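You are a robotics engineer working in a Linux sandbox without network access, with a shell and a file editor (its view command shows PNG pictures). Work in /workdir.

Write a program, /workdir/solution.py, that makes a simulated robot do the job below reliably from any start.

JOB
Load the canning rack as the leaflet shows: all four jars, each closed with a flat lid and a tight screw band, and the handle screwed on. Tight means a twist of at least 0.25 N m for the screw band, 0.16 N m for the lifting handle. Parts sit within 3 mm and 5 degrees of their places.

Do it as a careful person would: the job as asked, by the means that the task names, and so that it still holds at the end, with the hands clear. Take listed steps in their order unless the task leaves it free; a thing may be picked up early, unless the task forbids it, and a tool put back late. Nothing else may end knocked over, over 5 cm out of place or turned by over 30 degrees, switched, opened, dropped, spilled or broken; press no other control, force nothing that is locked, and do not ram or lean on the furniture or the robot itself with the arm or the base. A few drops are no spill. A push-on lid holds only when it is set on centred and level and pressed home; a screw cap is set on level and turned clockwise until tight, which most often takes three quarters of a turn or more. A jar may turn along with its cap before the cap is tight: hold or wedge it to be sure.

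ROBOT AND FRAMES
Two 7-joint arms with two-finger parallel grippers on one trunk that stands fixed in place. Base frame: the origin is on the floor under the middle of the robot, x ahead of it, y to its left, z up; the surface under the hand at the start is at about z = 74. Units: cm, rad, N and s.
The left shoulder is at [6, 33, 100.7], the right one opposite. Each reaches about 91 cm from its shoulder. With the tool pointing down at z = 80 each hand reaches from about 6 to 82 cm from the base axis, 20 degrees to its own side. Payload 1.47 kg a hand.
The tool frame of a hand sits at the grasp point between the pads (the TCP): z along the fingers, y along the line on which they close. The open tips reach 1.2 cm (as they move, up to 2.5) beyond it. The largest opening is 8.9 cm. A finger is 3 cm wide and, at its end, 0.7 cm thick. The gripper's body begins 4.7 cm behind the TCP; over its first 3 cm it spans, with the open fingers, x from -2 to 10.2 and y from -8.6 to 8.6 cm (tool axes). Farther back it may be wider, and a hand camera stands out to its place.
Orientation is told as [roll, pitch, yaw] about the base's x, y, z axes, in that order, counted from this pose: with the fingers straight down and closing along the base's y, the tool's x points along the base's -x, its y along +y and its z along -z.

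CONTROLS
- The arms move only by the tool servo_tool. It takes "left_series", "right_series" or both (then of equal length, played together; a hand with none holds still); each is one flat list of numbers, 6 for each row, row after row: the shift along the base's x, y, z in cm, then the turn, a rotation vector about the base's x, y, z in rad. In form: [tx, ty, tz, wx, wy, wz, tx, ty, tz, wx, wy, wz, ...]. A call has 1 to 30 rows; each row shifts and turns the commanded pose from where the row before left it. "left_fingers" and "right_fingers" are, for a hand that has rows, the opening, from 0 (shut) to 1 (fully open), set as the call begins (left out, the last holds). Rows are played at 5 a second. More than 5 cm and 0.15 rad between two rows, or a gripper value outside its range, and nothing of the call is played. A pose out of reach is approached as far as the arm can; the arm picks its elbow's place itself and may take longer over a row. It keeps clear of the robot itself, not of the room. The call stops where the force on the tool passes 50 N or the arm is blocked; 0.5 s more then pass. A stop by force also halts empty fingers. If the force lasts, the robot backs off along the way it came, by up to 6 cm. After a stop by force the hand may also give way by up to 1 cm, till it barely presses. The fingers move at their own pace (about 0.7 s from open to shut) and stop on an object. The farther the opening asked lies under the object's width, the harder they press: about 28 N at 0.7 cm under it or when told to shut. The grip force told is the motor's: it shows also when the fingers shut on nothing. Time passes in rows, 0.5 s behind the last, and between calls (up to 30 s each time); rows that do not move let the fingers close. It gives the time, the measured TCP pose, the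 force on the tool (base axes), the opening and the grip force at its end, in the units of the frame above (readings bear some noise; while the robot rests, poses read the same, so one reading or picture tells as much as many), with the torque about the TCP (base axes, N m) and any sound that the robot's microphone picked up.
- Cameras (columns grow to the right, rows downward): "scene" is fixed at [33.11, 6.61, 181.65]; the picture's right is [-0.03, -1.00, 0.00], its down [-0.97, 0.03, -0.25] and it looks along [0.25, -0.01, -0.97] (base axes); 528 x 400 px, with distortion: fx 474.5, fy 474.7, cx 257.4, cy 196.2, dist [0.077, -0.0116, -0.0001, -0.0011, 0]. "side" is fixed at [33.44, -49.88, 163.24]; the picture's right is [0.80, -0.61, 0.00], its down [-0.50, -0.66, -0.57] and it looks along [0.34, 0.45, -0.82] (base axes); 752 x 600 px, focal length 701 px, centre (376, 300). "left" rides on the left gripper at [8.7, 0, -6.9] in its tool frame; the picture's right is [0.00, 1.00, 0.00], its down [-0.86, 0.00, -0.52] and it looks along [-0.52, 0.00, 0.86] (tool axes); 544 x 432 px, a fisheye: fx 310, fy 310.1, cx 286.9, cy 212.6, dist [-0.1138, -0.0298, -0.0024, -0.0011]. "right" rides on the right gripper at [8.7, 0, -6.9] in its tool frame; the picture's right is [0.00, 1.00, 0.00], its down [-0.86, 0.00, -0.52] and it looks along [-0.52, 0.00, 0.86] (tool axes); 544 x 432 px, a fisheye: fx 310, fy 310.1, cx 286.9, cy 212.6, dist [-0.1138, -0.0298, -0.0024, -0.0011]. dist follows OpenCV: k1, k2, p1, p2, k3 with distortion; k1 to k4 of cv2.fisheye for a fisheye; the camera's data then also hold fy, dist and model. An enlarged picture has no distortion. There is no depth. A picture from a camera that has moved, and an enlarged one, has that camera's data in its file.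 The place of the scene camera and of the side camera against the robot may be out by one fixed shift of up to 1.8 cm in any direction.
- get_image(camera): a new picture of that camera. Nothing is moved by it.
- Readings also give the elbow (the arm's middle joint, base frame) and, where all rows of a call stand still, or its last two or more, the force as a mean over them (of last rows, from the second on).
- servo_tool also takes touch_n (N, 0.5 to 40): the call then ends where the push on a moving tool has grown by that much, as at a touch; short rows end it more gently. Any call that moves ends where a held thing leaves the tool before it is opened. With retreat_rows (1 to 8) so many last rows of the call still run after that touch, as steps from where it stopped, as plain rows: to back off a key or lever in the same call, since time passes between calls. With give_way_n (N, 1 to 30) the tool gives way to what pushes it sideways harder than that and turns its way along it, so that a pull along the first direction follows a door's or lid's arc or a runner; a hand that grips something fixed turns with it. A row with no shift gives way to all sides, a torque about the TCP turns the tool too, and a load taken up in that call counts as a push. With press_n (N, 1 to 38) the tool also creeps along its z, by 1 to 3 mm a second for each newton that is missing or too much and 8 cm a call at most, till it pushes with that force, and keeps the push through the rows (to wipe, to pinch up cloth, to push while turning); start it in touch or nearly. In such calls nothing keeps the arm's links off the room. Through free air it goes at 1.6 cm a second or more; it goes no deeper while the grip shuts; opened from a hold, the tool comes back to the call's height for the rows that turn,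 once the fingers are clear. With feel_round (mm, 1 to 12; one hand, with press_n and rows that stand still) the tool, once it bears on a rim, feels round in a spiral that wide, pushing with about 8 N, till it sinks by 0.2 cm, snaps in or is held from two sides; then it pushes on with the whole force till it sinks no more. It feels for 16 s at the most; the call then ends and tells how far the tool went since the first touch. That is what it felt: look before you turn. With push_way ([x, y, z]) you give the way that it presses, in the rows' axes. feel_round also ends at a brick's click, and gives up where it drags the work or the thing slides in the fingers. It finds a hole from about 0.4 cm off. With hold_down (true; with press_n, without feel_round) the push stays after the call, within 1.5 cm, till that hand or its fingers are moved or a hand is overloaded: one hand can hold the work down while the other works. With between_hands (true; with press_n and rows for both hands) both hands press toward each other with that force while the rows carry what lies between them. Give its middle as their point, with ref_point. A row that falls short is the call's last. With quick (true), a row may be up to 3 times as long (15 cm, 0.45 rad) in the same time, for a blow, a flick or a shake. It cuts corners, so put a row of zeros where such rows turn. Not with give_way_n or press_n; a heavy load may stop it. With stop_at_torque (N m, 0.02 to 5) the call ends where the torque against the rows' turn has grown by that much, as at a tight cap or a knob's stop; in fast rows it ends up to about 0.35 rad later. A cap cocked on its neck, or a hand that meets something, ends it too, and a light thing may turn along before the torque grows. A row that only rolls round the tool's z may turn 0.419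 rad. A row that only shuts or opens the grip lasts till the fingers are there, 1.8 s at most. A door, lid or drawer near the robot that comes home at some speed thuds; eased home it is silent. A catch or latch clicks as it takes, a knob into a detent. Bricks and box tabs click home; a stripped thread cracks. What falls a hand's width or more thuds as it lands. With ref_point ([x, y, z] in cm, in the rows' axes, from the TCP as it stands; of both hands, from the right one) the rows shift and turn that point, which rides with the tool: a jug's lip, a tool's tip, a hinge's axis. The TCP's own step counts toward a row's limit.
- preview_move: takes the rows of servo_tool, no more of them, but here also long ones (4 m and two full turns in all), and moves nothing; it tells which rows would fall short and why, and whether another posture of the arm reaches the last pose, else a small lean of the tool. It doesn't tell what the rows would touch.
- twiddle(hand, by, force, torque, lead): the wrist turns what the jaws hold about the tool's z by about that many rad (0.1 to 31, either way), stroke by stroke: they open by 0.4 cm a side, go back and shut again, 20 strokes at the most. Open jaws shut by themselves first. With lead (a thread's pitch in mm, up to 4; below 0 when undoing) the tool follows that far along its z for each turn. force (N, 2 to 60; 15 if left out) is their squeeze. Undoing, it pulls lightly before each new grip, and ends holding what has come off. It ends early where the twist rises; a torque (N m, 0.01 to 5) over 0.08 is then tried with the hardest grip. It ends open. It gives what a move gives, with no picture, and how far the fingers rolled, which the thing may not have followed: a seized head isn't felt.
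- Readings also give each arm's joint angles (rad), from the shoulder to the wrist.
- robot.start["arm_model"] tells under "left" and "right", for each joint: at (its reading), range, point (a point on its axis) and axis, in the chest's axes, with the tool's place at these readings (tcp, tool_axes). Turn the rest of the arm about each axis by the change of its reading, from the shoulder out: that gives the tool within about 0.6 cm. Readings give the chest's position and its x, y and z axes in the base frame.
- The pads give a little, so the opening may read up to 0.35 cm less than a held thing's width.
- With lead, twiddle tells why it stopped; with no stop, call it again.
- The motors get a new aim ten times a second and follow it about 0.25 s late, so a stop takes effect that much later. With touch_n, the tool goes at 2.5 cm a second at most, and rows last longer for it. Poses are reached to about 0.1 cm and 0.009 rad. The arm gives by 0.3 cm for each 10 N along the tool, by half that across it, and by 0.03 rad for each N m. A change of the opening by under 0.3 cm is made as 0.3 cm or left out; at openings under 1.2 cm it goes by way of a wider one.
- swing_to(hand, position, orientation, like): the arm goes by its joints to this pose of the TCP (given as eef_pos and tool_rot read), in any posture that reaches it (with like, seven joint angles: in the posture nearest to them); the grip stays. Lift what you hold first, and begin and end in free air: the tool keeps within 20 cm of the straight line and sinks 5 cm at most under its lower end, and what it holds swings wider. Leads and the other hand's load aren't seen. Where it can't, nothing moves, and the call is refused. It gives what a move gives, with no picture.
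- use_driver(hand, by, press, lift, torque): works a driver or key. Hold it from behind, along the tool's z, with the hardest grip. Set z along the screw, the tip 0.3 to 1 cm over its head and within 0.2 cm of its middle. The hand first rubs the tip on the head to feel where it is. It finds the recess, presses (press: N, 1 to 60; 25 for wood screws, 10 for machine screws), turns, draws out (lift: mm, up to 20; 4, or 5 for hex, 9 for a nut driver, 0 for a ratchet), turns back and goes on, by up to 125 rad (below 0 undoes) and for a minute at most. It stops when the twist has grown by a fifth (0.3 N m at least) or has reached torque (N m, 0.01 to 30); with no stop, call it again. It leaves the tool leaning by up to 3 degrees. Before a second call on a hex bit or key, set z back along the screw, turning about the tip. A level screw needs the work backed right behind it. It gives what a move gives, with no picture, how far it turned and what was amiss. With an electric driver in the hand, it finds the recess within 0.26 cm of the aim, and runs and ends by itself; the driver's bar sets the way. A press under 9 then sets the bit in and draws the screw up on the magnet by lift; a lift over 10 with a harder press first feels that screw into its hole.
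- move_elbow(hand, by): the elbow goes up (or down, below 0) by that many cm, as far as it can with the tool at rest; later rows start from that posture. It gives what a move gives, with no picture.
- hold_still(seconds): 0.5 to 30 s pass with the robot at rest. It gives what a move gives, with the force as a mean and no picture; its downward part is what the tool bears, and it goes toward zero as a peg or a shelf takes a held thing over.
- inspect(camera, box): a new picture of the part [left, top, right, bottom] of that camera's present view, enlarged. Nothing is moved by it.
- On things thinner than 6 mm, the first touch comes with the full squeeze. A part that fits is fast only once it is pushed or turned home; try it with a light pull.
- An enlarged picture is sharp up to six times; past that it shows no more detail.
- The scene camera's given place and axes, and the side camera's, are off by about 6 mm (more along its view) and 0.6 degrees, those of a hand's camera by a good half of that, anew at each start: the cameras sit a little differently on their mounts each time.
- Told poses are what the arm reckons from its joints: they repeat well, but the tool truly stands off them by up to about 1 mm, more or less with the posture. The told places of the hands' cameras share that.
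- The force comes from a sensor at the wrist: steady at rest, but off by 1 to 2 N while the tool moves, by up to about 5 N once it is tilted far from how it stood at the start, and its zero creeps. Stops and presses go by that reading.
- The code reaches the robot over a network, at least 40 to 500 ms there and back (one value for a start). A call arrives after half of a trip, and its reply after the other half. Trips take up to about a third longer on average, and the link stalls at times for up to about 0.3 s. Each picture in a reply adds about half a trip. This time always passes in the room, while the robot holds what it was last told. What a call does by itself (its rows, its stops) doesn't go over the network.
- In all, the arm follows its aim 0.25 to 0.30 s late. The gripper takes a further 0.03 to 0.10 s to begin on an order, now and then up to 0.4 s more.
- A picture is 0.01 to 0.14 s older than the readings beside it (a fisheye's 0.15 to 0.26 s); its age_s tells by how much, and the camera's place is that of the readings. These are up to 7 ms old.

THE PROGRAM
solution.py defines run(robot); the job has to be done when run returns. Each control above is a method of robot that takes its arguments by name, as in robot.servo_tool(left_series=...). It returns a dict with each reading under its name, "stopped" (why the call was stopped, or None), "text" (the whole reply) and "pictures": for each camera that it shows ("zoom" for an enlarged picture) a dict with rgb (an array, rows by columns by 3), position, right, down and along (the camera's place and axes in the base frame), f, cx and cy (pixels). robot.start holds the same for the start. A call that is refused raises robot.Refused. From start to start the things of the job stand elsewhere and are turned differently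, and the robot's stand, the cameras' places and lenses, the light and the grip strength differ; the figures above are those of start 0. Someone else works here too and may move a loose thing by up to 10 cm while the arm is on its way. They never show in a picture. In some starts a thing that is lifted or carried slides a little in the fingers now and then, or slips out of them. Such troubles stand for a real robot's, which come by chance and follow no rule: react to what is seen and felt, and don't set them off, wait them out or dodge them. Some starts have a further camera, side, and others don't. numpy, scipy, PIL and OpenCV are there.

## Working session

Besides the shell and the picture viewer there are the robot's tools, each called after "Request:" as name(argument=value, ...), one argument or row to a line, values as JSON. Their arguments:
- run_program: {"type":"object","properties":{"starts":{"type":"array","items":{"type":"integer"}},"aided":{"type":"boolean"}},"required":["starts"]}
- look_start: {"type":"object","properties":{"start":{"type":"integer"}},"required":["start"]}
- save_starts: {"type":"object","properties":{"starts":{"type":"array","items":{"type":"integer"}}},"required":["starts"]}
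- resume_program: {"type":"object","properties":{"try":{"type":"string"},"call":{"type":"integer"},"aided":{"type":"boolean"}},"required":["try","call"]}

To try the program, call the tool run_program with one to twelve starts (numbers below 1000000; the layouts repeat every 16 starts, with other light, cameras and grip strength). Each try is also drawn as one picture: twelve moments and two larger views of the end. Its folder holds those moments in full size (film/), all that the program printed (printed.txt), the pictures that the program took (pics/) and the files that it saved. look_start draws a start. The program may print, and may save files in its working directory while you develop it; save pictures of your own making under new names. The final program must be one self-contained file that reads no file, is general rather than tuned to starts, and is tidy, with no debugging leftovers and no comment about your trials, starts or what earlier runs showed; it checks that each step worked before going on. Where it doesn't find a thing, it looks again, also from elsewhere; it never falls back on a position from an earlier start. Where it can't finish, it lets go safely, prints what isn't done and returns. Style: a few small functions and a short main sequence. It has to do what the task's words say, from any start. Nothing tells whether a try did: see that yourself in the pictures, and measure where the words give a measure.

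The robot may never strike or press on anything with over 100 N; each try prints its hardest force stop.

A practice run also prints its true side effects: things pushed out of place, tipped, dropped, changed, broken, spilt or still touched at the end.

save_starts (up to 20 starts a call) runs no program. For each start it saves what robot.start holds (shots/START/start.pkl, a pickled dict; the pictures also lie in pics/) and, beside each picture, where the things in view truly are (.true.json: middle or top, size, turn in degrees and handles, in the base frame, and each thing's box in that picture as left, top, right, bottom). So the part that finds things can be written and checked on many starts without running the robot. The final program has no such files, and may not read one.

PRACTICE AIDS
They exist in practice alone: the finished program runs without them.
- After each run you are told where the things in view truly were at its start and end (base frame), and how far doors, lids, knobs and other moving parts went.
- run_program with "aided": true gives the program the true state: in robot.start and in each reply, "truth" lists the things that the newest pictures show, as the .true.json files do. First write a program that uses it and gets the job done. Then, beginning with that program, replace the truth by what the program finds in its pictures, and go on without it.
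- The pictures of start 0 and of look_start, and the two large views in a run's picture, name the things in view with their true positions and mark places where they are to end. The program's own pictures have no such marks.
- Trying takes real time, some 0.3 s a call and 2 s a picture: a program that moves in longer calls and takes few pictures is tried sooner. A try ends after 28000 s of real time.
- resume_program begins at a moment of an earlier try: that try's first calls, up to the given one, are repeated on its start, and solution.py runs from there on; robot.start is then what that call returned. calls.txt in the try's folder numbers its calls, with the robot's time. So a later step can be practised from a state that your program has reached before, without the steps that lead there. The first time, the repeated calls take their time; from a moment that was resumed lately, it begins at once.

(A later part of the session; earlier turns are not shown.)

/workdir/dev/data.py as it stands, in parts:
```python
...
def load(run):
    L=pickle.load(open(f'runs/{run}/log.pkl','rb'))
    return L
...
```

```bash
cd /workdir && grep -n "" runs/033_start70/trace.txt | sed -n '/stand_handle/,+60p' | cut -d: -f2- | cut -c1-200 | head -62
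```

```text
>> 435 stand_handle  
      . 436 servo l [] [53.75 12.85 99.02] [0.01 0.46 2.75] F [-0.6 -0.9  0.4] T [ 0.14 -0.01  0.04] 6.92 0.0 
      . 437 swing l [] [ 41.95  48.07 106.  ] [ 0.    0.45 -2.84] F [-0.7 -0.2  0.3] T [ 0.06 -0.06 -0.02] 6.92 0.0 
      pic 77 438 scene
  = 438 search  HANDLE  -> [[ 79.13 -42.03  75.6 ] [ 80.54 -36.54  74.  ]] 
      . 439 servo r ['right_fingers'] [ 74.33 -41.54  96.98] [-0.    0.45  3.01] F [-0.7 -0.3  0.1] T [ 0.01 -0.05  0.  ] 8.88 0.0 
      pic 78 440 right
  = 440 find   HANDLE [ 79.13 -42.03  74.  ] -> None 
>> 440 lift_handle  [ 85.25 -42.54  75.6 ] [ 73.57 -40.88  75.6 ]
      . 441 swing r [] [ 74.74 -41.09  95.99] [-0.01  0.15  3.  ] F [-0.7 -0.3  0.2] T [ 0.01 -0.08 -0.01] 8.88 0.0 
      . 442 servo r ['right_fingers'] [ 77.71 -41.51  87.99] [-0.    0.14  3.  ] F [-0.4 -0.4  0.1] T [ 0.03 -0.05 -0.01] 2.95 0.0 
      . 443 servo r [] [ 77.71 -41.49  80.99] [-0.    0.15  2.99] F [-0.4 -0.2  0.4] T [ 0.01 -0.04 -0.02] 2.95 0.0 
      . 444 servo r ['touch_n'] [ 77.71 -41.5   77.05] [0.   0.15 3.  ] F [-0.4 -0.4  0.4] T [ 0.05 -0.04  0.  ] 2.95 0.0 
      . 445 servo r ['right_fingers'] [ 77.72 -41.52  77.06] [0.   0.15 3.  ] F [-0.5 -0.8  0.4] T [ 0.03 -0.08 -0.03] 0.95 27.7 
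  = 445 free_spot  [ 77.73 -41.47  77.  ] right right 57 -> [ 62. -42.  74.] 
      . 446 servo r [] [ 62.03 -42.03  77.97] [-0.01  0.15  3.  ] F [-0.3 -0.3 -1.1] T [ 0.03  0.   -0.01] 0.95 27.9 
      . 447 servo r ['touch_n'] [ 62.07 -42.04  77.07] [-0.01  0.15  3.  ] F [-0.3 -0.3  0.1] T [ 0.02 -0.14 -0.01] 0.95 27.9 stopped in row 7 (right hand): the force on the tool changed
      . 448 servo r ['right_fingers'] [ 62.04 -42.01  80.06] [-0.01  0.15  3.  ] F [-0.4 -0.2 -0.1] T [-0.01 -0.05 -0.02] 2.95 0.1 
      . 449 servo r [] [ 56.14 -41.01  99.  ] [-0.01  0.15  3.  ] F [-0.9 -0.6  0. ] T [ 0.07 -0.13 -0.01] 2.95 0.1 
      . 450 swing r [] [ 42.05 -48.   106.05] [-0.    0.45  2.85] F [-0.9 -0.5  0.2] T [ 0.04 -0.09  0.04] 2.95 0.0 
  = 450 lift_handle  [ 85.25 -42.54  75.6 ] [ 73.57 -40.88  75.6 ] -> [ 62.07 -42.04  77.07] 
      . 451 servo r ['right_fingers'] [ 57.36 -41.18  96.97] [0.01 0.45 2.98] F [-0.9 -0.5  0.6] T [ 0.04 -0.09  0.02] 8.88 0.1 
      pic 79 452 right
  = 452 find   HANDLE [ 62.07 -42.04  74.  ] -> None 
>> 452 lift_handle  [ 69.44 -43.62  75.6 ] [ 57.73 -42.19  75.6 ]
      . 453 swing r [] [ 59.15 -42.26  96.01] [0.   0.   3.02] F [-0.6 -0.1  0.3] T [-0.01 -0.08 -0.01] 8.88 0.0 
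      . 454 servo r ['right_fingers'] [ 62.06 -42.71  87.95] [ 0.   -0.    3.03] F [-0.5 -0.1  0.2] T [-0.01 -0.07 -0.04] 2.95 0.0 
      . 455 servo r [] [ 62.05 -42.77  80.84] [-0.    0.    3.02] F [-0.3 -0.2  0.2] T [ 0.   -0.04 -0.02] 2.95 0.1 
      . 456 servo r ['touch_n'] [ 62.09 -42.71  76.8 ] [-0.    0.    3.02] F [-0.6 -0.1  0.3] T [-0.02 -0.08 -0.02] 2.95 0.2 
      . 457 servo r ['right_fingers'] [ 62.1  -42.68  76.82] [-0.    0.    3.02] F [-0.4  0.7  0.7] T [-0.01 -0.09  0.01] 0.95 27.8 
  = 457 free_spot  [ 62.09 -42.73  76.8 ] right right 57 -> [ 62. -42.  74.] 
      . 458 servo r [] [ 62.   -42.04  77.72] [ 0.   -0.    3.02] F [-0.3  0.2 -0.7] T [-0.05 -0.01 -0.02] 0.95 28.0 
      . 459 servo r ['touch_n'] [ 62.05 -42.03  76.82] [0.   0.   3.02] F [-0.2  0.   0.3] T [-0.05 -0.12 -0.02] 0.95 28.2 stopped in row 7 (right hand): the force on the tool changed
      . 460 servo r ['right_fingers'] [ 62.   -42.02  79.86] [0.   0.   3.02] F [-0.6 -0.2  0.1] T [-0.01 -0.1  -0.02] 2.95 0.1 
      . 461 servo r [] [ 56.07 -41.13  98.95] [0.   0.   3.02] F [-0.6  0.   0.2] T [-0.03 -0.08 -0.02] 2.95 0.0 
      . 462 swing r [] [ 41.94 -48.04 106.  ] [0.   0.45 2.85] F [-0.6 -0.2  0.2] T [ 0.   -0.05  0.01] 2.95 0.1 
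  = 462 lift_handle  [ 69.44 -43.62  75.6 ] [ 57.73 -42.19  75.6 ] -> [ 62.05 -42.03  76.82] 
      . 463 servo r ['right_fingers'] [ 57.35 -41.19  96.95] [0.   0.45 2.98] F [-0.9 -0.3  0.1] T [ 0.01 -0.11  0.01] 8.88 0.0 
      pic 80 464 right
  = 464 find   HANDLE [ 62.05 -42.03  74.  ] -> None 
>> 464 lift_handle  [ 69.42 -42.91  75.6 ] [ 57.63 -42.42  75.6 ]
      . 465 swing r [] [ 59.1  -42.07  96.03] [ 0.  -0.   3.1] F [-0.5  0.   0.1] T [-0.01 -0.07 -0.01] 8.88 0.1 
      . 466 servo r ['right_fingers'] [ 62.02 -42.66  87.93] [-0.    0.01  3.1 ] F [-0.8 -0.3  0.2] T [ 0.03 -0.11 -0.01] 2.95 0.0 
      . 467 servo r [] [ 62.02 -42.57  80.78] [ 0.  -0.   3.1] F [-0.5 -0.3  0. ] T [ 0.02 -0.07 -0.03] 2.95 0.0 
      . 468 servo r ['touch_n'] [ 62.01 -42.57  76.77] [ 0.  -0.   3.1] F [-0.5 -0.3  0.6] T [ 0.02 -0.07 -0.02] 2.95 0.0 
      . 469 servo r ['right_fingers'] [ 62.01 -42.59  76.78] [-0.01  0.    3.1 ] F [-0.5 -0.3  0.6] T [ 0.   -0.11 -0.04] 0.95 28.2 
  = 469 free_spot  [ 62.03 -42.6   76.8 ] right right 57 -> [ 62. -42.  74.] 
      . 470 servo r [] [ 61.97 -41.93  77.84] [ 0.  -0.   3.1] F [-0.6  0.  -0.8] T [-0.01 -0.04 -0.02] 0.95 27.8 
      . 471 servo r ['touch_n'] [ 62.1  -42.05  76.81] [0.  0.  3.1] F [-1.1  0.1  0.9] T [-0.02 -0.16 -0.02] 0.95 27.6 stopped in row 7 (right hand): the force on the tool changed
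      . 472 servo r ['right_fingers'] [ 62.   -42.04  79.84] [0.  0.  3.1] F [-0.7 -0.4  0.3] T [ 0.04 -0.11 -0.02] 2.95 0.0 
      . 473 servo r [] [ 56.08 -41.06  98.97] [0.  0.  3.1] F [-0.7 -0.4  0.4] T [ 0.04 -0.09 -0.03] 2.95 0.2 
      . 474 swing r [] [ 41.94 -48.04 105.94] [0.   0.45 2.84] F [-0.5 -0.3  0.5] T [ 0.02 -0.02  0.01] 2.95 0.0 
  = 474 lift_handle  [ 69.42 -42.91  75.6 ] [ 57.63 -42.42  75.6 ] -> [ 62.1  -42.05  76.81] 
      . 475 servo r ['right_fingers'] [ 57.38 -41.23  96.99] [-0.    0.44  2.98] F [-1.  -0.6  0.2] T [ 0.05 -0.1   0.02] 8.88 0.1 
      pic 81 476 right
  = 476 find   HANDLE [ 62.1  -42.05  74.  ] -> None 
>> 476 lift_handle  [ 69.4  -42.63  75.6 ] [ 57.63 -41.91  75.6 ]
      . 477 swing r [] [ 59.02 -41.68  95.96] [0.   0.   3.09] F [-0.4  0.   0.2] T [-0.03 -0.05 -0.02] 8.88 0.0 
      . 478 servo r ['right_fingers'] [ 62.02 -42.24  88.01] [-0.   -0.01  3.08] F [-0.8  0.1  0.2] T [-0.03 -0.12 -0.03] 2.95 0.2 
      . 479 servo r [] [ 62.05 -42.12  80.87] [0.   0.   3.08] F [-0.4  0.   0.3] T [-0.03 -0.05 -0.02] 2.95 0.1 
      . 480 servo r ['touch_n'] [ 62.05 -42.2   76.76] [0.   0.   3.08] F [-0.4  0.   0.5] T [-0.02 -0.05 -0.02] 2.95 0.1 
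    self.loose[part] = [self.stand_handle(views)] if part is HANDLE else self.search(part, views)
```

```bash
cd /workdir && grep -n "" runs/033_start77/trace.txt | sed -n '/= [0-9]* stand_handle/,+62p' | cut -d: -f2- | cut -c1-170 | grep -v "pic " | head -60
```

```text
  = 555 stand_handle   -> [ 64.2  -35.98  74.  ] 
      . 556 servo r ['right_fingers'] [ 59.35 -35.74  93.  ] [-0.    0.46  3.09] F [ 0.8  0.6 -0.7] T [-0.1   0.07 -0.07] 4.84 0.0 
  = 557 find   HANDLE [ 64.2  -35.98  74.  ] -> [ 64.19 -35.98  74.  ] err [-0.01  0.02 -0.05]
      . 558 servo r [] [ 64.11 -36.03  90.88] [0.   0.45 3.09] F [ 0.7  0.7 -0.3] T [-0.12  0.08 -0.09] 4.84 0.0 
      . 559 servo r ['touch_n'] [ 64.02 -35.93  87.26] [-0.    0.45  3.09] F [0.9 0.5 0.1] T [-0.08  0.14 -0.07] 4.84 0.1 
      . 560 servo r ['right_fingers'] [ 64.03 -35.94  87.29] [-0.    0.45  3.09] F [1.  0.7 0.1] T [-0.1   0.15 -0.08] 2.92 27.7 
  = 560 grip  right HANDLE [ 64.19 -35.98  74.  ] -0.051 0.450 -> True 
  = 560 pick  right HANDLE [ 64.2  -35.98  74.  ] 0.450 -> [-5.69  0.   12.01] 
      . 561 servo r [] [ 74.23 -11.33  90.75] [-0.    0.45 -2.84] F [ 0.5  0.5 -1.9] T [-0.08  0.02 -0.04] 2.88 28.2 
  = 562 find_rack   0.200 -> True err [-0.03  0.05] -0.1
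  = 562 held_place  HANDLE [ 74.3  -11.28  77.46] -> [ 74.46 -11.27  77.46] err [0.06 0.13 0.61]
      . 563 servo r [] [ 74.09 -11.35  90.82] [-0.    0.45 -2.84] F [ 0.7  0.5 -1.8] T [-0.07  0.06 -0.03] 2.88 28.3 
      . 564 servo r ['touch_n'] [ 74.06 -11.3   89.17] [-0.    0.45 -2.84] F [ 0.7  0.6 -2.2] T [-0.07  0.02 -0.03] 2.88 27.9 stopped in row 10 (right hand): the force on
      . 565 servo r ['press_n', 'feel_round'] [ 73.72 -10.47  89.14] [ 0.01  0.46 -2.84] F [ 0.7 -0.9  4.6] T [-0.16  0.14 -0.05] 2.88 28.0 
      . 566 servo r [] [ 73.83 -11.24  90.28] [ 0.    0.45 -2.83] F [ 0.8  0.6 -1.6] T [-0.09  0.07 -0.04] 2.88 28.3 
  = 567 find_rack   0.200 -> True err [ 1.04 -0.5 ] 0.3
  = 567 held_place  HANDLE [ 74.03 -11.22  76.99] -> [ 73.91 -11.18  76.99] err [0.01 0.12 0.54]
      . 568 servo r [] [ 74.19 -11.12  90.73] [ 0.    0.45 -2.84] F [ 0.6  0.4 -1.2] T [-0.07  0.09 -0.03] 2.88 28.1 
      . 569 servo r ['touch_n'] [ 74.24 -11.1   90.11] [ 0.    0.45 -2.84] F [ 1.   0.5 -0.5] T [-0.04  0.03 -0.03] 2.88 28.5 stopped in row 6 (right hand): the force on 
      . 570 servo r ['press_n', 'feel_round'] [ 74.13 -11.4   90.  ] [-0.01  0.46 -2.86] F [1.6 1.9 3.8] T [ 0.13 -0.09 -0.07] 2.88 27.9 
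      . 571 servo r [] [ 74.05 -11.25  90.24] [ 0.02  0.44 -2.81] F [ 0.4  0.6 -1.8] T [-0.1   0.02 -0.05] 2.88 28.4 
  = 572 find_rack   0.200 -> True err [ 1.01 -0.4 ] 0.4
  = 572 held_place  HANDLE [ 74.08 -11.4   76.95] -> [ 73.72 -11.39  76.95] err [-0.28  0.01  0.4 ]
      . 573 servo r [] [ 74.59 -11.03  90.81] [-0.01  0.45 -2.84] F [ 0.7  0.3 -1.9] T [-0.05  0.04 -0.02] 2.88 28.1 
      . 574 servo r ['touch_n'] [ 74.57 -11.02  90.01] [-0.01  0.45 -2.84] F [0.5 0.3 0.1] T [-0.07  0.07 -0.03] 2.88 28.2 stopped in row 7 (right hand): the force on the
      . 575 servo r ['press_n', 'feel_round'] [ 74.71 -11.09  89.86] [-0.02  0.46 -2.85] F [1.8 1.7 4.1] T [ 0.17  0.04 -0.04] 2.88 27.4 
      . 576 servo r [] [ 74.43 -11.17  90.33] [ 0.01  0.44 -2.82] F [ 0.5  0.3 -1.9] T [-0.05  0.04 -0.02] 2.88 28.0 
  = 577 find_rack   0.200 -> True err [ 1.02 -0.47] 0.4
  = 577 held_place  HANDLE [ 74.12 -11.21  77.04] -> [ 73.69 -11.5   77.04] err [-0.51 -0.1   0.39]
      . 578 servo r [] [ 74.93 -10.83  90.76] [ 0.01  0.45 -2.83] F [ 0.9  0.4 -2.2] T [-0.05  0.05 -0.02] 2.88 28.3 
      . 579 servo r ['touch_n'] [ 75.   -10.81  89.89] [ 0.01  0.45 -2.83] F [ 0.5  0.3 -0.5] T [-0.04  0.01 -0.02] 2.88 28.2 stopped in row 7 (right hand): the force on 
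      . 580 servo r ['press_n', 'feel_round'] [ 75.16 -10.62  89.76] [ 0.01  0.45 -2.81] F [ 2.2 -0.7  3.8] T [-0.15  0.08  0.01] 2.88 27.8 
  = 580 seat  right HANDLE 0 [-6.39 -0.03 11.68] 0.450 -> False 
>> 580 set_down  right HANDLE [-6.39 -0.03 11.68] 0.450 right
  = 580 free_spot  [ 75.16 -10.62  89.76] right right -> [ 68. -30.  74.] 
      . 581 servo r [] [ 68.43 -29.98  88.27] [-0.    0.45 -3.11] F [ 0.8  0.3 -1.9] T [-0.06  0.06 -0.05] 2.88 27.8 
      . 582 servo r ['touch_n'] [ 68.45 -29.95  87.71] [-0.    0.45 -3.11] F [ 1.2  0.6 -0.2] T [-0.09  0.03 -0.06] 2.88 28.0 stopped in row 5 (right hand): the force on 
      . 583 servo r ['right_fingers'] [ 68.43 -29.92  90.72] [-0.    0.45 -3.11] F [ 0.5  0.5 -0.8] T [-0.09  0.03 -0.06] 4.24 0.1 
  = 583 set_down  right HANDLE [-6.39 -0.03 11.68] 0.450 right -> None 
      . 584 servo r ['right_fingers'] [ 69.79 -12.43  93.02] [-0.    0.45 -2.83] F [ 0.7  0.5 -0.9] T [-0.07  0.04 -0.03] 4.84 0.0 
  = 585 find_rack   -> True err [-0.02  0.11] 0.3
  = 585 place  right HANDLE 0 [-6.39 -0.03 11.68] 0.450 -> False 
      . 586 servo r ['right_fingers'] [ 62.85 -30.29  93.03] [ 0.    0.46 -3.09] F [ 0.8  0.4 -0.7] T [-0.07  0.07 -0.05] 4.84 0.1 
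  = 587 find   HANDLE [ 67.74 -29.92  74.  ] -> [ 67.3  -29.99  74.  ] err [-0.    0.01 -0.05]
      . 588 servo r [] [ 67.2  -29.95  90.81] [-0.    0.45 -3.1 ] F [ 0.7  0.6 -0.6] T [-0.11  0.06 -0.07] 4.84 0.0 
      . 589 servo r ['touch_n'] [ 67.21 -30.    87.29] [ 0.01  0.45 -3.09] F [ 0.7  0.  -0.3] T [-0.03  0.09 -0.02] 4.84 0.0 
      . 590 servo r ['right_fingers'] [ 67.22 -29.99  87.32] [ 0.01  0.45 -3.09] F [0.6 0.4 0. ] T [-0.06  0.08 -0.04] 2.92 27.8 
  = 590 grip  right HANDLE [ 67.3  -29.99  74.  ] 0.050 0.450 -> True 
  = 590 pick  right HANDLE [ 67.74 -29.92  74.  ] 0.450 -> [-5.73 -0.   12.02] 
      . 591 servo r [] [ 73.23 -10.4   90.82] [-0.    0.45 -2.82] F [ 0.6  0.2 -1.9] T [-0.04  0.04 -0.01] 2.92 28.1 
  = 592 find_rack   0.200 -> True err [-0.08  0.11] 0.4
  = 592 held_place  HANDLE [ 73.28 -10.33  77.5 ] -> [ 73.24 -10.23  77.5 ] err [-0.06  0.17  0.05]
      . 593 servo r [] [ 73.17 -10.47  90.79] [-0.    0.45 -2.82] F [ 0.5  0.4 -1.7] T [-0.06  0.04 -0.03] 2.92 27.6 
      . 594 servo r ['touch_n'] [ 73.15 -10.47  88.67] [ 0.    0.45 -2.82] F [ 0.5  0.1 -0.4] T [-0.09  0.07  0.03] 2.88 27.6 stopped in row 13 (right hand): the force on
  = 594 seat  right HANDLE 0 [-5.74 -0.11 12.02] 0.450 -> True 
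```

```bash
cd /workdir && for s in 71 73; do echo == $s; sed -n '/>> [0-9]* stand_handle/,/>> [0-9]* tighten  HANDLE/p' runs/033_start$s/trace.txt | grep -E "^(>>|  =|   !!|      pic)" | cut -c1-170 | head -48; done
```

```text
== 71
>> 527 stand_handle  
      pic 86 530 scene
  = 530 search  HANDLE  -> [[ 52.27 -39.57  75.6 ] [51.13 52.62 75.6 ] [ 53.96 -29.68  74.  ]] 
      pic 87 532 right
  = 532 find   HANDLE [ 52.27 -39.57  74.  ] -> None 
>> 532 lift_handle  [ 57.3  -35.87  75.6 ] [ 47.97 -43.09  75.6 ]
  = 537 free_spot  [ 54.53 -37.94  77.29] right left -> [42.  8. 74.] 
   !! 538 servo_tool heard: thud
   !! 538 servo_tool stopped in row 17 (right hand): the held thing left the tool; the commanded pose is now the measured one
  = 538 stand_up  right [ 47.97 -43.09  75.6 ] -> None 
  = 541 lift_handle  [ 57.3  -35.87  75.6 ] [ 47.97 -43.09  75.6 ] -> [ 50.44 -21.81  90.19] 
      pic 88 543 right
  = 543 find   HANDLE [ 50.44 -21.81  74.  ] -> None 
      pic 89 545 side
  = 545 search  HANDLE  -> [[52.91 -3.46 75.6 ] [92.84  6.8  75.6 ] [ 53.33 -11.65  74.  ]] 
      pic 90 547 right
  = 547 find   HANDLE [52.91 -3.46 74.  ] -> [ 55.45 -15.92  74.  ] err [3.55 4.78 4.95]
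  = 547 stand_handle   -> [ 55.45 -15.92  74.  ] 
      pic 91 550 left
  = 550 find   HANDLE [ 55.45 -15.92  74.  ] -> None 
  = 550 pick  left HANDLE [ 55.45 -15.92  74.  ] 0.450 -> None 
>> 550 stand_handle  
      pic 92 554 right
  = 554 search  HANDLE  -> [[ 51.36 -20.41  75.6 ] [ 57.9  -22.76  74.  ]] 
      pic 93 556 right
  = 556 find   HANDLE [ 51.36 -20.41  74.  ] -> None 
      pic 94 558 right
  = 558 find   HANDLE [ 57.9  -22.76  74.  ] -> None 
>> 558 lift_handle  [ 56.27 -23.66  75.6 ] [ 46.41 -17.18  75.6 ]
  = 563 free_spot  [ 53.33 -21.76  77.21] right left -> [42.  8. 74.] 
  = 567 stand_up  right [ 46.41 -17.18  75.6 ] -> [42.  8. 74.] 
  = 567 lift_handle  [ 56.27 -23.66  75.6 ] [ 46.41 -17.18  75.6 ] -> [42.  8. 74.] 
      pic 95 571 left
  = 571 find   HANDLE [42.  8. 74.] -> [42.02  7.92 74.  ] err [-0.08 -0.08 -0.05]
  = 571 stand_handle   -> [42.02  7.92 74.  ] 
      pic 96 573 left
  = 573 find   HANDLE [42.02  7.92 74.  ] -> [42.    7.92 74.  ] err [-0.1  -0.08 -0.05]
  = 576 grip  left HANDLE [42.    7.92 74.  ] -0.608 0.450 -> True 
  = 576 pick  left HANDLE [42.02  7.92 74.  ] 0.450 -> [-5.67  0.   12.  ] 
      pic 97 578 left
  = 578 find_rack   0.200 -> True err [-0.1  -0.03] -0.4
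  = 578 held_place  HANDLE [70.95  3.79 77.5 ] -> [70.89  3.72 77.5 ] err [-0.11 -0.08  0.05]
  = 580 seat  left HANDLE 0 [-5.7   0.09 11.99] 0.450 -> True 
      pic 98 583 left
  = 583 find_rack   -> True err [-0.04 -0.11] -0.2
  = 583 find   HANDLE [71.06  3.89 75.35] -> [71.05  3.91 75.35] err [-0.05 -0.09  0.  ]
  = 583 place  left HANDLE 0 [-5.7   0.09 11.99] 0.450 -> True 
  = 583 install  HANDLE 0 -> None 
== 73
>> 406 stand_handle  
      pic 74 409 scene
  = 409 search  HANDLE  -> [[ 77.84 -25.01  75.6 ] [ 79.35 -25.42  74.  ]] 
      pic 75 411 right
  = 411 find   HANDLE [ 77.84 -25.01  74.  ] -> None 
>> 411 lift_handle  [ 83.49 -26.35  75.6 ] [ 72.22 -22.84  75.6 ]
  = 416 free_spot  [ 76.21 -24.18  77.11] right right 57 -> [ 62. -24.  74.] 
   !! 417 servo_tool stopped in row 9 (right hand): the held thing left the tool; the commanded pose is now the measured one
  = 420 lift_handle  [ 83.49 -26.35  75.6 ] [ 72.22 -22.84  75.6 ] -> [ 62.03 -24.05  78.21] 
      pic 76 422 right
  = 422 find   HANDLE [ 62.03 -24.05  74.  ] -> None 
      pic 77 424 side
      pic 78 426 right
  = 426 search  HANDLE  -> [[ 69.34 -16.26  75.6 ] [ 71.09 -19.81  74.  ]] 
      pic 79 428 right
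  = 428 find   HANDLE [ 69.34 -16.26  74.  ] -> None 
>> 428 lift_handle  [ 74.19 -19.55  75.6 ] [ 64.2  -13.26  75.6 ]
  = 433 free_spot  [ 67.92 -15.61  76.8 ] right right 57 -> [ 62. -24.  74.] 
  = 438 lift_handle  [ 74.19 -19.55  75.6 ] [ 64.2  -13.26  75.6 ] -> [ 61.97 -24.08  77.43] 
      pic 80 440 right
  = 440 find   HANDLE [ 61.97 -24.08  74.  ] -> [ 65.54 -27.12  74.  ] err [ 1.84 -2.02  5.05]
  = 440 stand_handle   -> [ 65.54 -27.12  74.  ] 
      pic 81 442 right
  = 442 find   HANDLE [ 65.54 -27.12  74.  ] -> None 
  = 442 pick  right HANDLE [ 65.54 -27.12  74.  ] 0.450 -> None 
>> 442 stand_handle  
      pic 82 446 left
  = 446 search  HANDLE  -> [[ 63.12 -24.92  75.6 ] [ 66.58 -16.17  74.  ]] 
      pic 83 449 right
  = 449 find   HANDLE [ 63.12 -24.92  74.  ] -> [ 65.97 -27.46  74.  ] err [ 2.27 -2.36  5.05]
  = 449 stand_handle   -> [ 65.97 -27.46  74.  ] 
      pic 84 451 right
  = 451 find   HANDLE [ 65.97 -27.46  74.  ] -> None 
  = 451 pick  right HANDLE [ 65.97 -27.46  74.  ] 0.450 -> None 
>> 451 stand_handle  
      pic 85 455 left
      pic 86 458 right
  = 458 search  HANDLE  -> [[ 63.64 -24.66  75.6 ] [56.1   2.83 75.6 ] [56.04  6.11 75.6 ] [ 65.15 -32.37  74.  ]] 
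      pic 87 460 right
  = 460 find   HANDLE [ 63.64 -24.66  74.  ] -> [ 66.56 -27.53  74.  ] err [ 2.86 -2.43  5.05]
  = 460 stand_handle   -> [ 66.56 -27.53  74.  ] 
      pic 88 462 right
  = 462 find   HANDLE [ 66.56 -27.53  74.  ] -> None 
  = 462 pick  right HANDLE [ 66.56 -27.53  74.  ] 0.450 -> None 
>> 462 stand_handle  
      pic 89 464 right
  = 464 search  HANDLE  -> [[ 63.04 -24.75  75.6 ] [ 61.19 -23.33  74.  ]] 
      pic 90 466 right
```

```bash
cd /workdir && python3 - <<'E'
import pickle
for r,ns in (('033_start77',(557,562,567,572,577)),('033_start73',(422,428,440,442,449)),('033_start71',(543,547,556))):
    L=pickle.load(open(f'runs/{r}/log.pkl','rb'))
    for i,p in enumerate(L):
        if p['n'] in ns: print(r,i,p['n'],[(t['centre'],t['tilt'],t['yaw']) for t in p['truth'] if t['name'] in('lifting handle','canning rack')])
E
python3 - <<'E'
import pickle,cv2,numpy as np
ims=[]
for r,ns in (('033_start77',(562,567,577)),('033_start73',(422,440)),('033_start71',(547,))):
    L=pickle.load(open(f'/workdir/runs/{r}/log.pkl','rb'))
    for i,p in enumerate(L):
        if p['n'] in ns:
            im=cv2.imdecode(p['rgb'],1)[...,::-1].copy(); cv2.putText(im,f"{r[-2:]}@{p['n']}",(3,14),0,.5,(0,255,255),1); ims.append(im)
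cv2.imwrite('/workdir/v/a.png',np.vstack([np.hstack(ims[:3]),np.hstack(ims[3:])]))
E
```

```text
033_start77 93 557 [([74.3, -11.3, 75.4], 0, 60.0), ([64.2, -36.0, 80.7], 0, 166.0)]
033_start77 94 562 [([74.3, -11.3, 75.4], 0, 60.0), ([74.4, -11.4, 83.5], 0, -177.0)]
033_start77 95 567 [([73.3, -10.5, 75.4], 0, 60.0), ([73.9, -11.3, 83.1], 1, -177.0)]
033_start77 96 572 [([73.3, -10.5, 75.4], 0, 60.0), ([74.0, -11.4, 83.2], 3, -176.0)]
033_start77 97 577 [([73.3, -10.5, 75.4], 0, 60.0), ([74.2, -11.4, 83.3], 5, -177.0)]
033_start73 76 422 [([71.3, -4.2, 75.4], 0, 167.0), ([69.5, -16.8, 75.6], 91, -118.0)]
033_start73 79 428 [([71.3, -4.2, 75.4], 0, 167.0), ([69.5, -16.8, 75.6], 91, -118.0)]
033_start73 80 440 [([71.3, -4.2, 75.4], 0, 167.0), ([63.7, -25.1, 75.6], 92, -116.0)]
033_start73 81 442 [([71.3, -4.2, 75.4], 0, 167.0), ([63.7, -25.1, 75.6], 92, -116.0)]
033_start73 83 449 [([71.3, -4.2, 75.4], 0, 167.0), ([63.7, -25.1, 75.6], 92, -116.0)]
033_start71 88 543 [([71.1, 4.0, 75.4], 0, 161.0), ([51.9, -20.7, 75.7], 92, 59.0)]
033_start71 90 547 [([71.1, 4.0, 75.4], 0, 161.0), ([51.9, -20.7, 75.7], 92, 59.0)]
033_start71 93 556 [([71.1, 4.0, 75.4], 0, 161.0), ([51.9, -20.7, 75.7], 92, 59.0)]
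```

View /workdir/v/a.png

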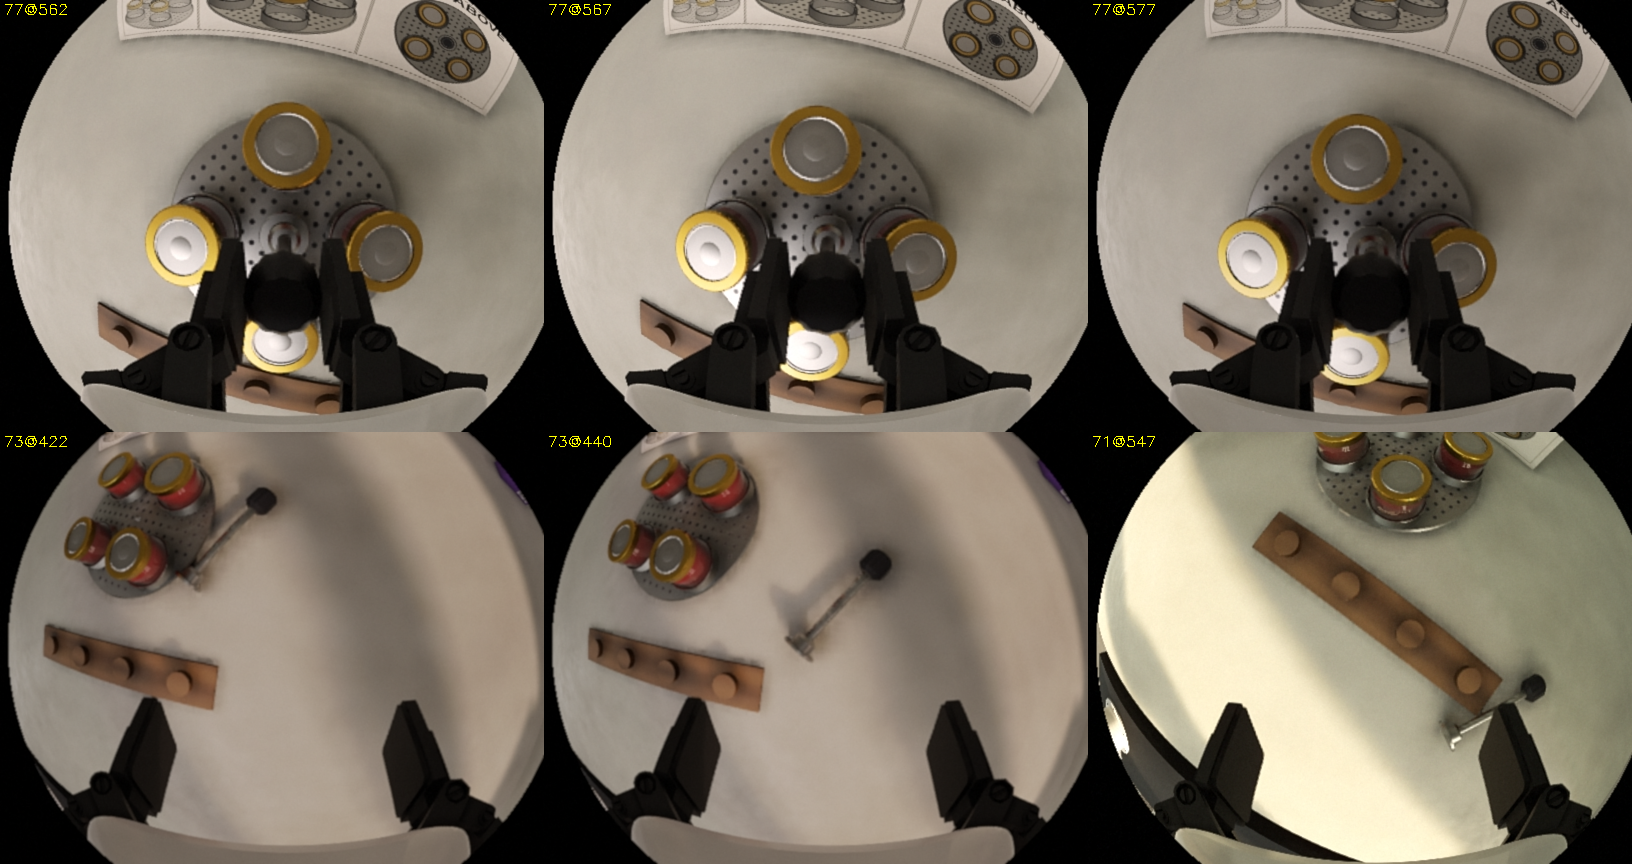

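```bash
cd /workdir && for r in 027_start3 028_start12 028_start23; do echo == $r; grep -B4 -A1 "!!.*left the tool" runs/$r/trace.txt | cut -c1-150 | head -7; grep END runs/$r/trace.txt | grep -E "jar|rack" | cut -c1-130; done; python3 - <<'E'
import pickle,cv2,numpy as np
ims=[]
for r,n0 in (('027_start3',52),('028_start12',56),('028_start23',28)):
    L=pickle.load(open(f'/workdir/runs/{r}/log.pkl','rb'))
    ps=[p for p in L if p['n']>n0][:1]+[p for p in L if p['n']>n0 and p['cam']=='scene'][:1]
    for p in ps:
        im=cv2.resize(cv2.imdecode(p['rgb'],1)[...,::-1].copy(),(500,390)); cv2.putText(im,f"{r}@{p['n']}",(3,14),0,.5,(0,255,255),1); ims.append(im)
cv2.imwrite('/workdir/v/a.png',np.vstack([np.hstack(ims[0::2]),np.hstack(ims[1::2])]))
E
```

```text
== 027_start3
      . 51 servo l ['left_fingers'] [80.87 27.74 79.51] [0.   0.46 3.07] F [0.1 1.8 0. ] T [-0.2   0.02 -0.08] 5.57 28.0 
  = 51 grip  left JAR [80.86 27.66 74.  ] -0.073 0.450 -> True 
  = 51 pick  left JAR [80.65 27.53 74.  ] 0.450 -> [-2.44  0.    4.94] 
      . 52 servo l [] [75.2  16.34 83.32] [0.   0.45 2.91] F [-0.4  1.7  0.2] T [-0.23 -0.05 -0.1 ] 0.0 22.6 stopped in row 7 (left hand): the held th
   !! 52 servo_tool stopped in row 7 (left hand): the held thing left the tool; the commanded pose is now the measured one
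  = 52 seat  left JAR 0 [-2.44  0.    4.94] 0.450 -> False 
END {'name': 'canning rack', 'centre': [68.1, 4.8, 75.4], 'size': [20.4, 20.4, 2.9], 'yaw': -2.0, 'tilt': 0, 'foot_top_z': [74.0, 
END {'name': 'canning jar', 'centre': [63.6, 9.6, 78.2], 'size': [5.6, 5.6, 6.6], 'yaw': -145.0, 'tilt': 0, 'foot_top_z': [74.9, 8
END {'name': 'canning jar', 'centre': [72.6, 0.1, 78.2], 'size': [5.6, 5.6, 6.6], 'yaw': -160.0, 'tilt': 0, 'foot_top_z': [74.9, 8
END {'name': 'canning jar', 'centre': [72.9, 9.3, 78.2], 'size': [5.6, 5.6, 6.6], 'yaw': 127.0, 'tilt': 0, 'foot_top_z': [74.9, 81
END {'name': 'canning jar', 'centre': [63.2, 0.3, 78.2], 'size': [5.6, 5.6, 6.6], 'yaw': -53.0, 'tilt': 0, 'foot_top_z': [74.9, 81
== 028_start12
      . 55 servo l ['left_fingers'] [61.03 38.18 79.49] [ 0.    0.45 -3.05] F [-0.1 -0.3 -0.4] T [ 0.05 -0.05  0.02] 5.53 22.0 
  = 55 grip  left JAR [61.   38.21 74.  ] 0.093 0.450 -> True 
  = 55 pick  left JAR [60.27 38.08 74.  ] 0.450 -> [-2.41 -0.    4.93] 
      . 56 servo l [] [62.68 18.71 83.18] [-0.01  0.45  2.92] F [ 1.1 -0.4  0.2] T [0.07 0.01 0.04] 0.0 15.6 stopped in row 9 (left hand): the held th
   !! 56 servo_tool stopped in row 9 (left hand): the held thing left the tool; the commanded pose is now the measured one
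  = 56 seat  left JAR 1 [-2.41 -0.    4.93] 0.450 -> False 
END {'name': 'canning rack', 'centre': [70.6, -3.7, 75.4], 'size': [20.4, 20.4, 2.9], 'yaw': -86.0, 'tilt': 0, 'foot_top_z': [74.0
END {'name': 'canning jar', 'centre': [75.7, -8.1, 78.2], 'size': [5.6, 5.6, 6.6], 'yaw': 64.0, 'tilt': 0, 'foot_top_z': [74.9, 81
END {'name': 'canning jar', 'centre': [65.6, 0.6, 78.2], 'size': [5.6, 5.6, 6.6], 'yaw': -159.0, 'tilt': 0, 'foot_top_z': [74.9, 8
END {'name': 'canning jar', 'centre': [75.0, 1.4, 78.2], 'size': [5.6, 5.6, 6.6], 'yaw': 0.0, 'tilt': 0, 'foot_top_z': [74.9, 81.5
END {'name': 'canning jar', 'centre': [66.4, -8.8, 78.2], 'size': [5.6, 5.6, 6.6], 'yaw': 92.0, 'tilt': 0, 'foot_top_z': [74.9, 81
== 028_start23
      . 27 servo l ['left_fingers'] [65.79 26.67 79.66] [0.   0.45 3.03] F [-0.3 -1.4  3.4] T [0.21 0.07 0.12] 5.52 26.5 
  = 27 grip  left JAR [65.8  26.62 74.  ] -0.112 0.450 -> True 
  = 27 pick  left JAR [65.28 26.32 74.  ] 0.450 -> [-2.44  0.    5.11] 
      . 28 servo l [] [68.49 18.8  83.31] [-0.    0.45  2.93] F [-0.4 -1.4  0.9] T [ 0.19 -0.02  0.12] 0.0 14.7 stopped in row 5 (left hand): the held
   !! 28 servo_tool stopped in row 5 (left hand): the held thing left the tool; the commanded pose is now the measured one
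  = 28 seat  left JAR 3 [-2.44  0.    5.11] 0.450 -> False 
END {'name': 'canning rack', 'centre': [72.2, 3.7, 75.4], 'size': [20.4, 20.4, 2.9], 'yaw': 159.0, 'tilt': 0, 'foot_top_z': [74.0,
END {'name': 'canning jar', 'centre': [69.5, 9.8, 78.2], 'size': [5.6, 5.6, 6.6], 'yaw': 52.0, 'tilt': 0, 'foot_top_z': [74.9, 81.
END {'name': 'canning jar', 'centre': [78.2, 6.4, 78.2], 'size': [5.6, 5.6, 6.6], 'yaw': 149.0, 'tilt': 0, 'foot_top_z': [74.9, 81
END {'name': 'canning jar', 'centre': [66.2, 1.0, 78.2], 'size': [5.6, 5.6, 6.6], 'yaw': -52.0, 'tilt': 0, 'foot_top_z': [74.9, 81
END {'name': 'canning jar', 'centre': [75.0, -2.2, 78.2], 'size': [5.6, 5.6, 6.6], 'yaw': -49.0, 'tilt': 0, 'foot_top_z': [74.9, 8
```

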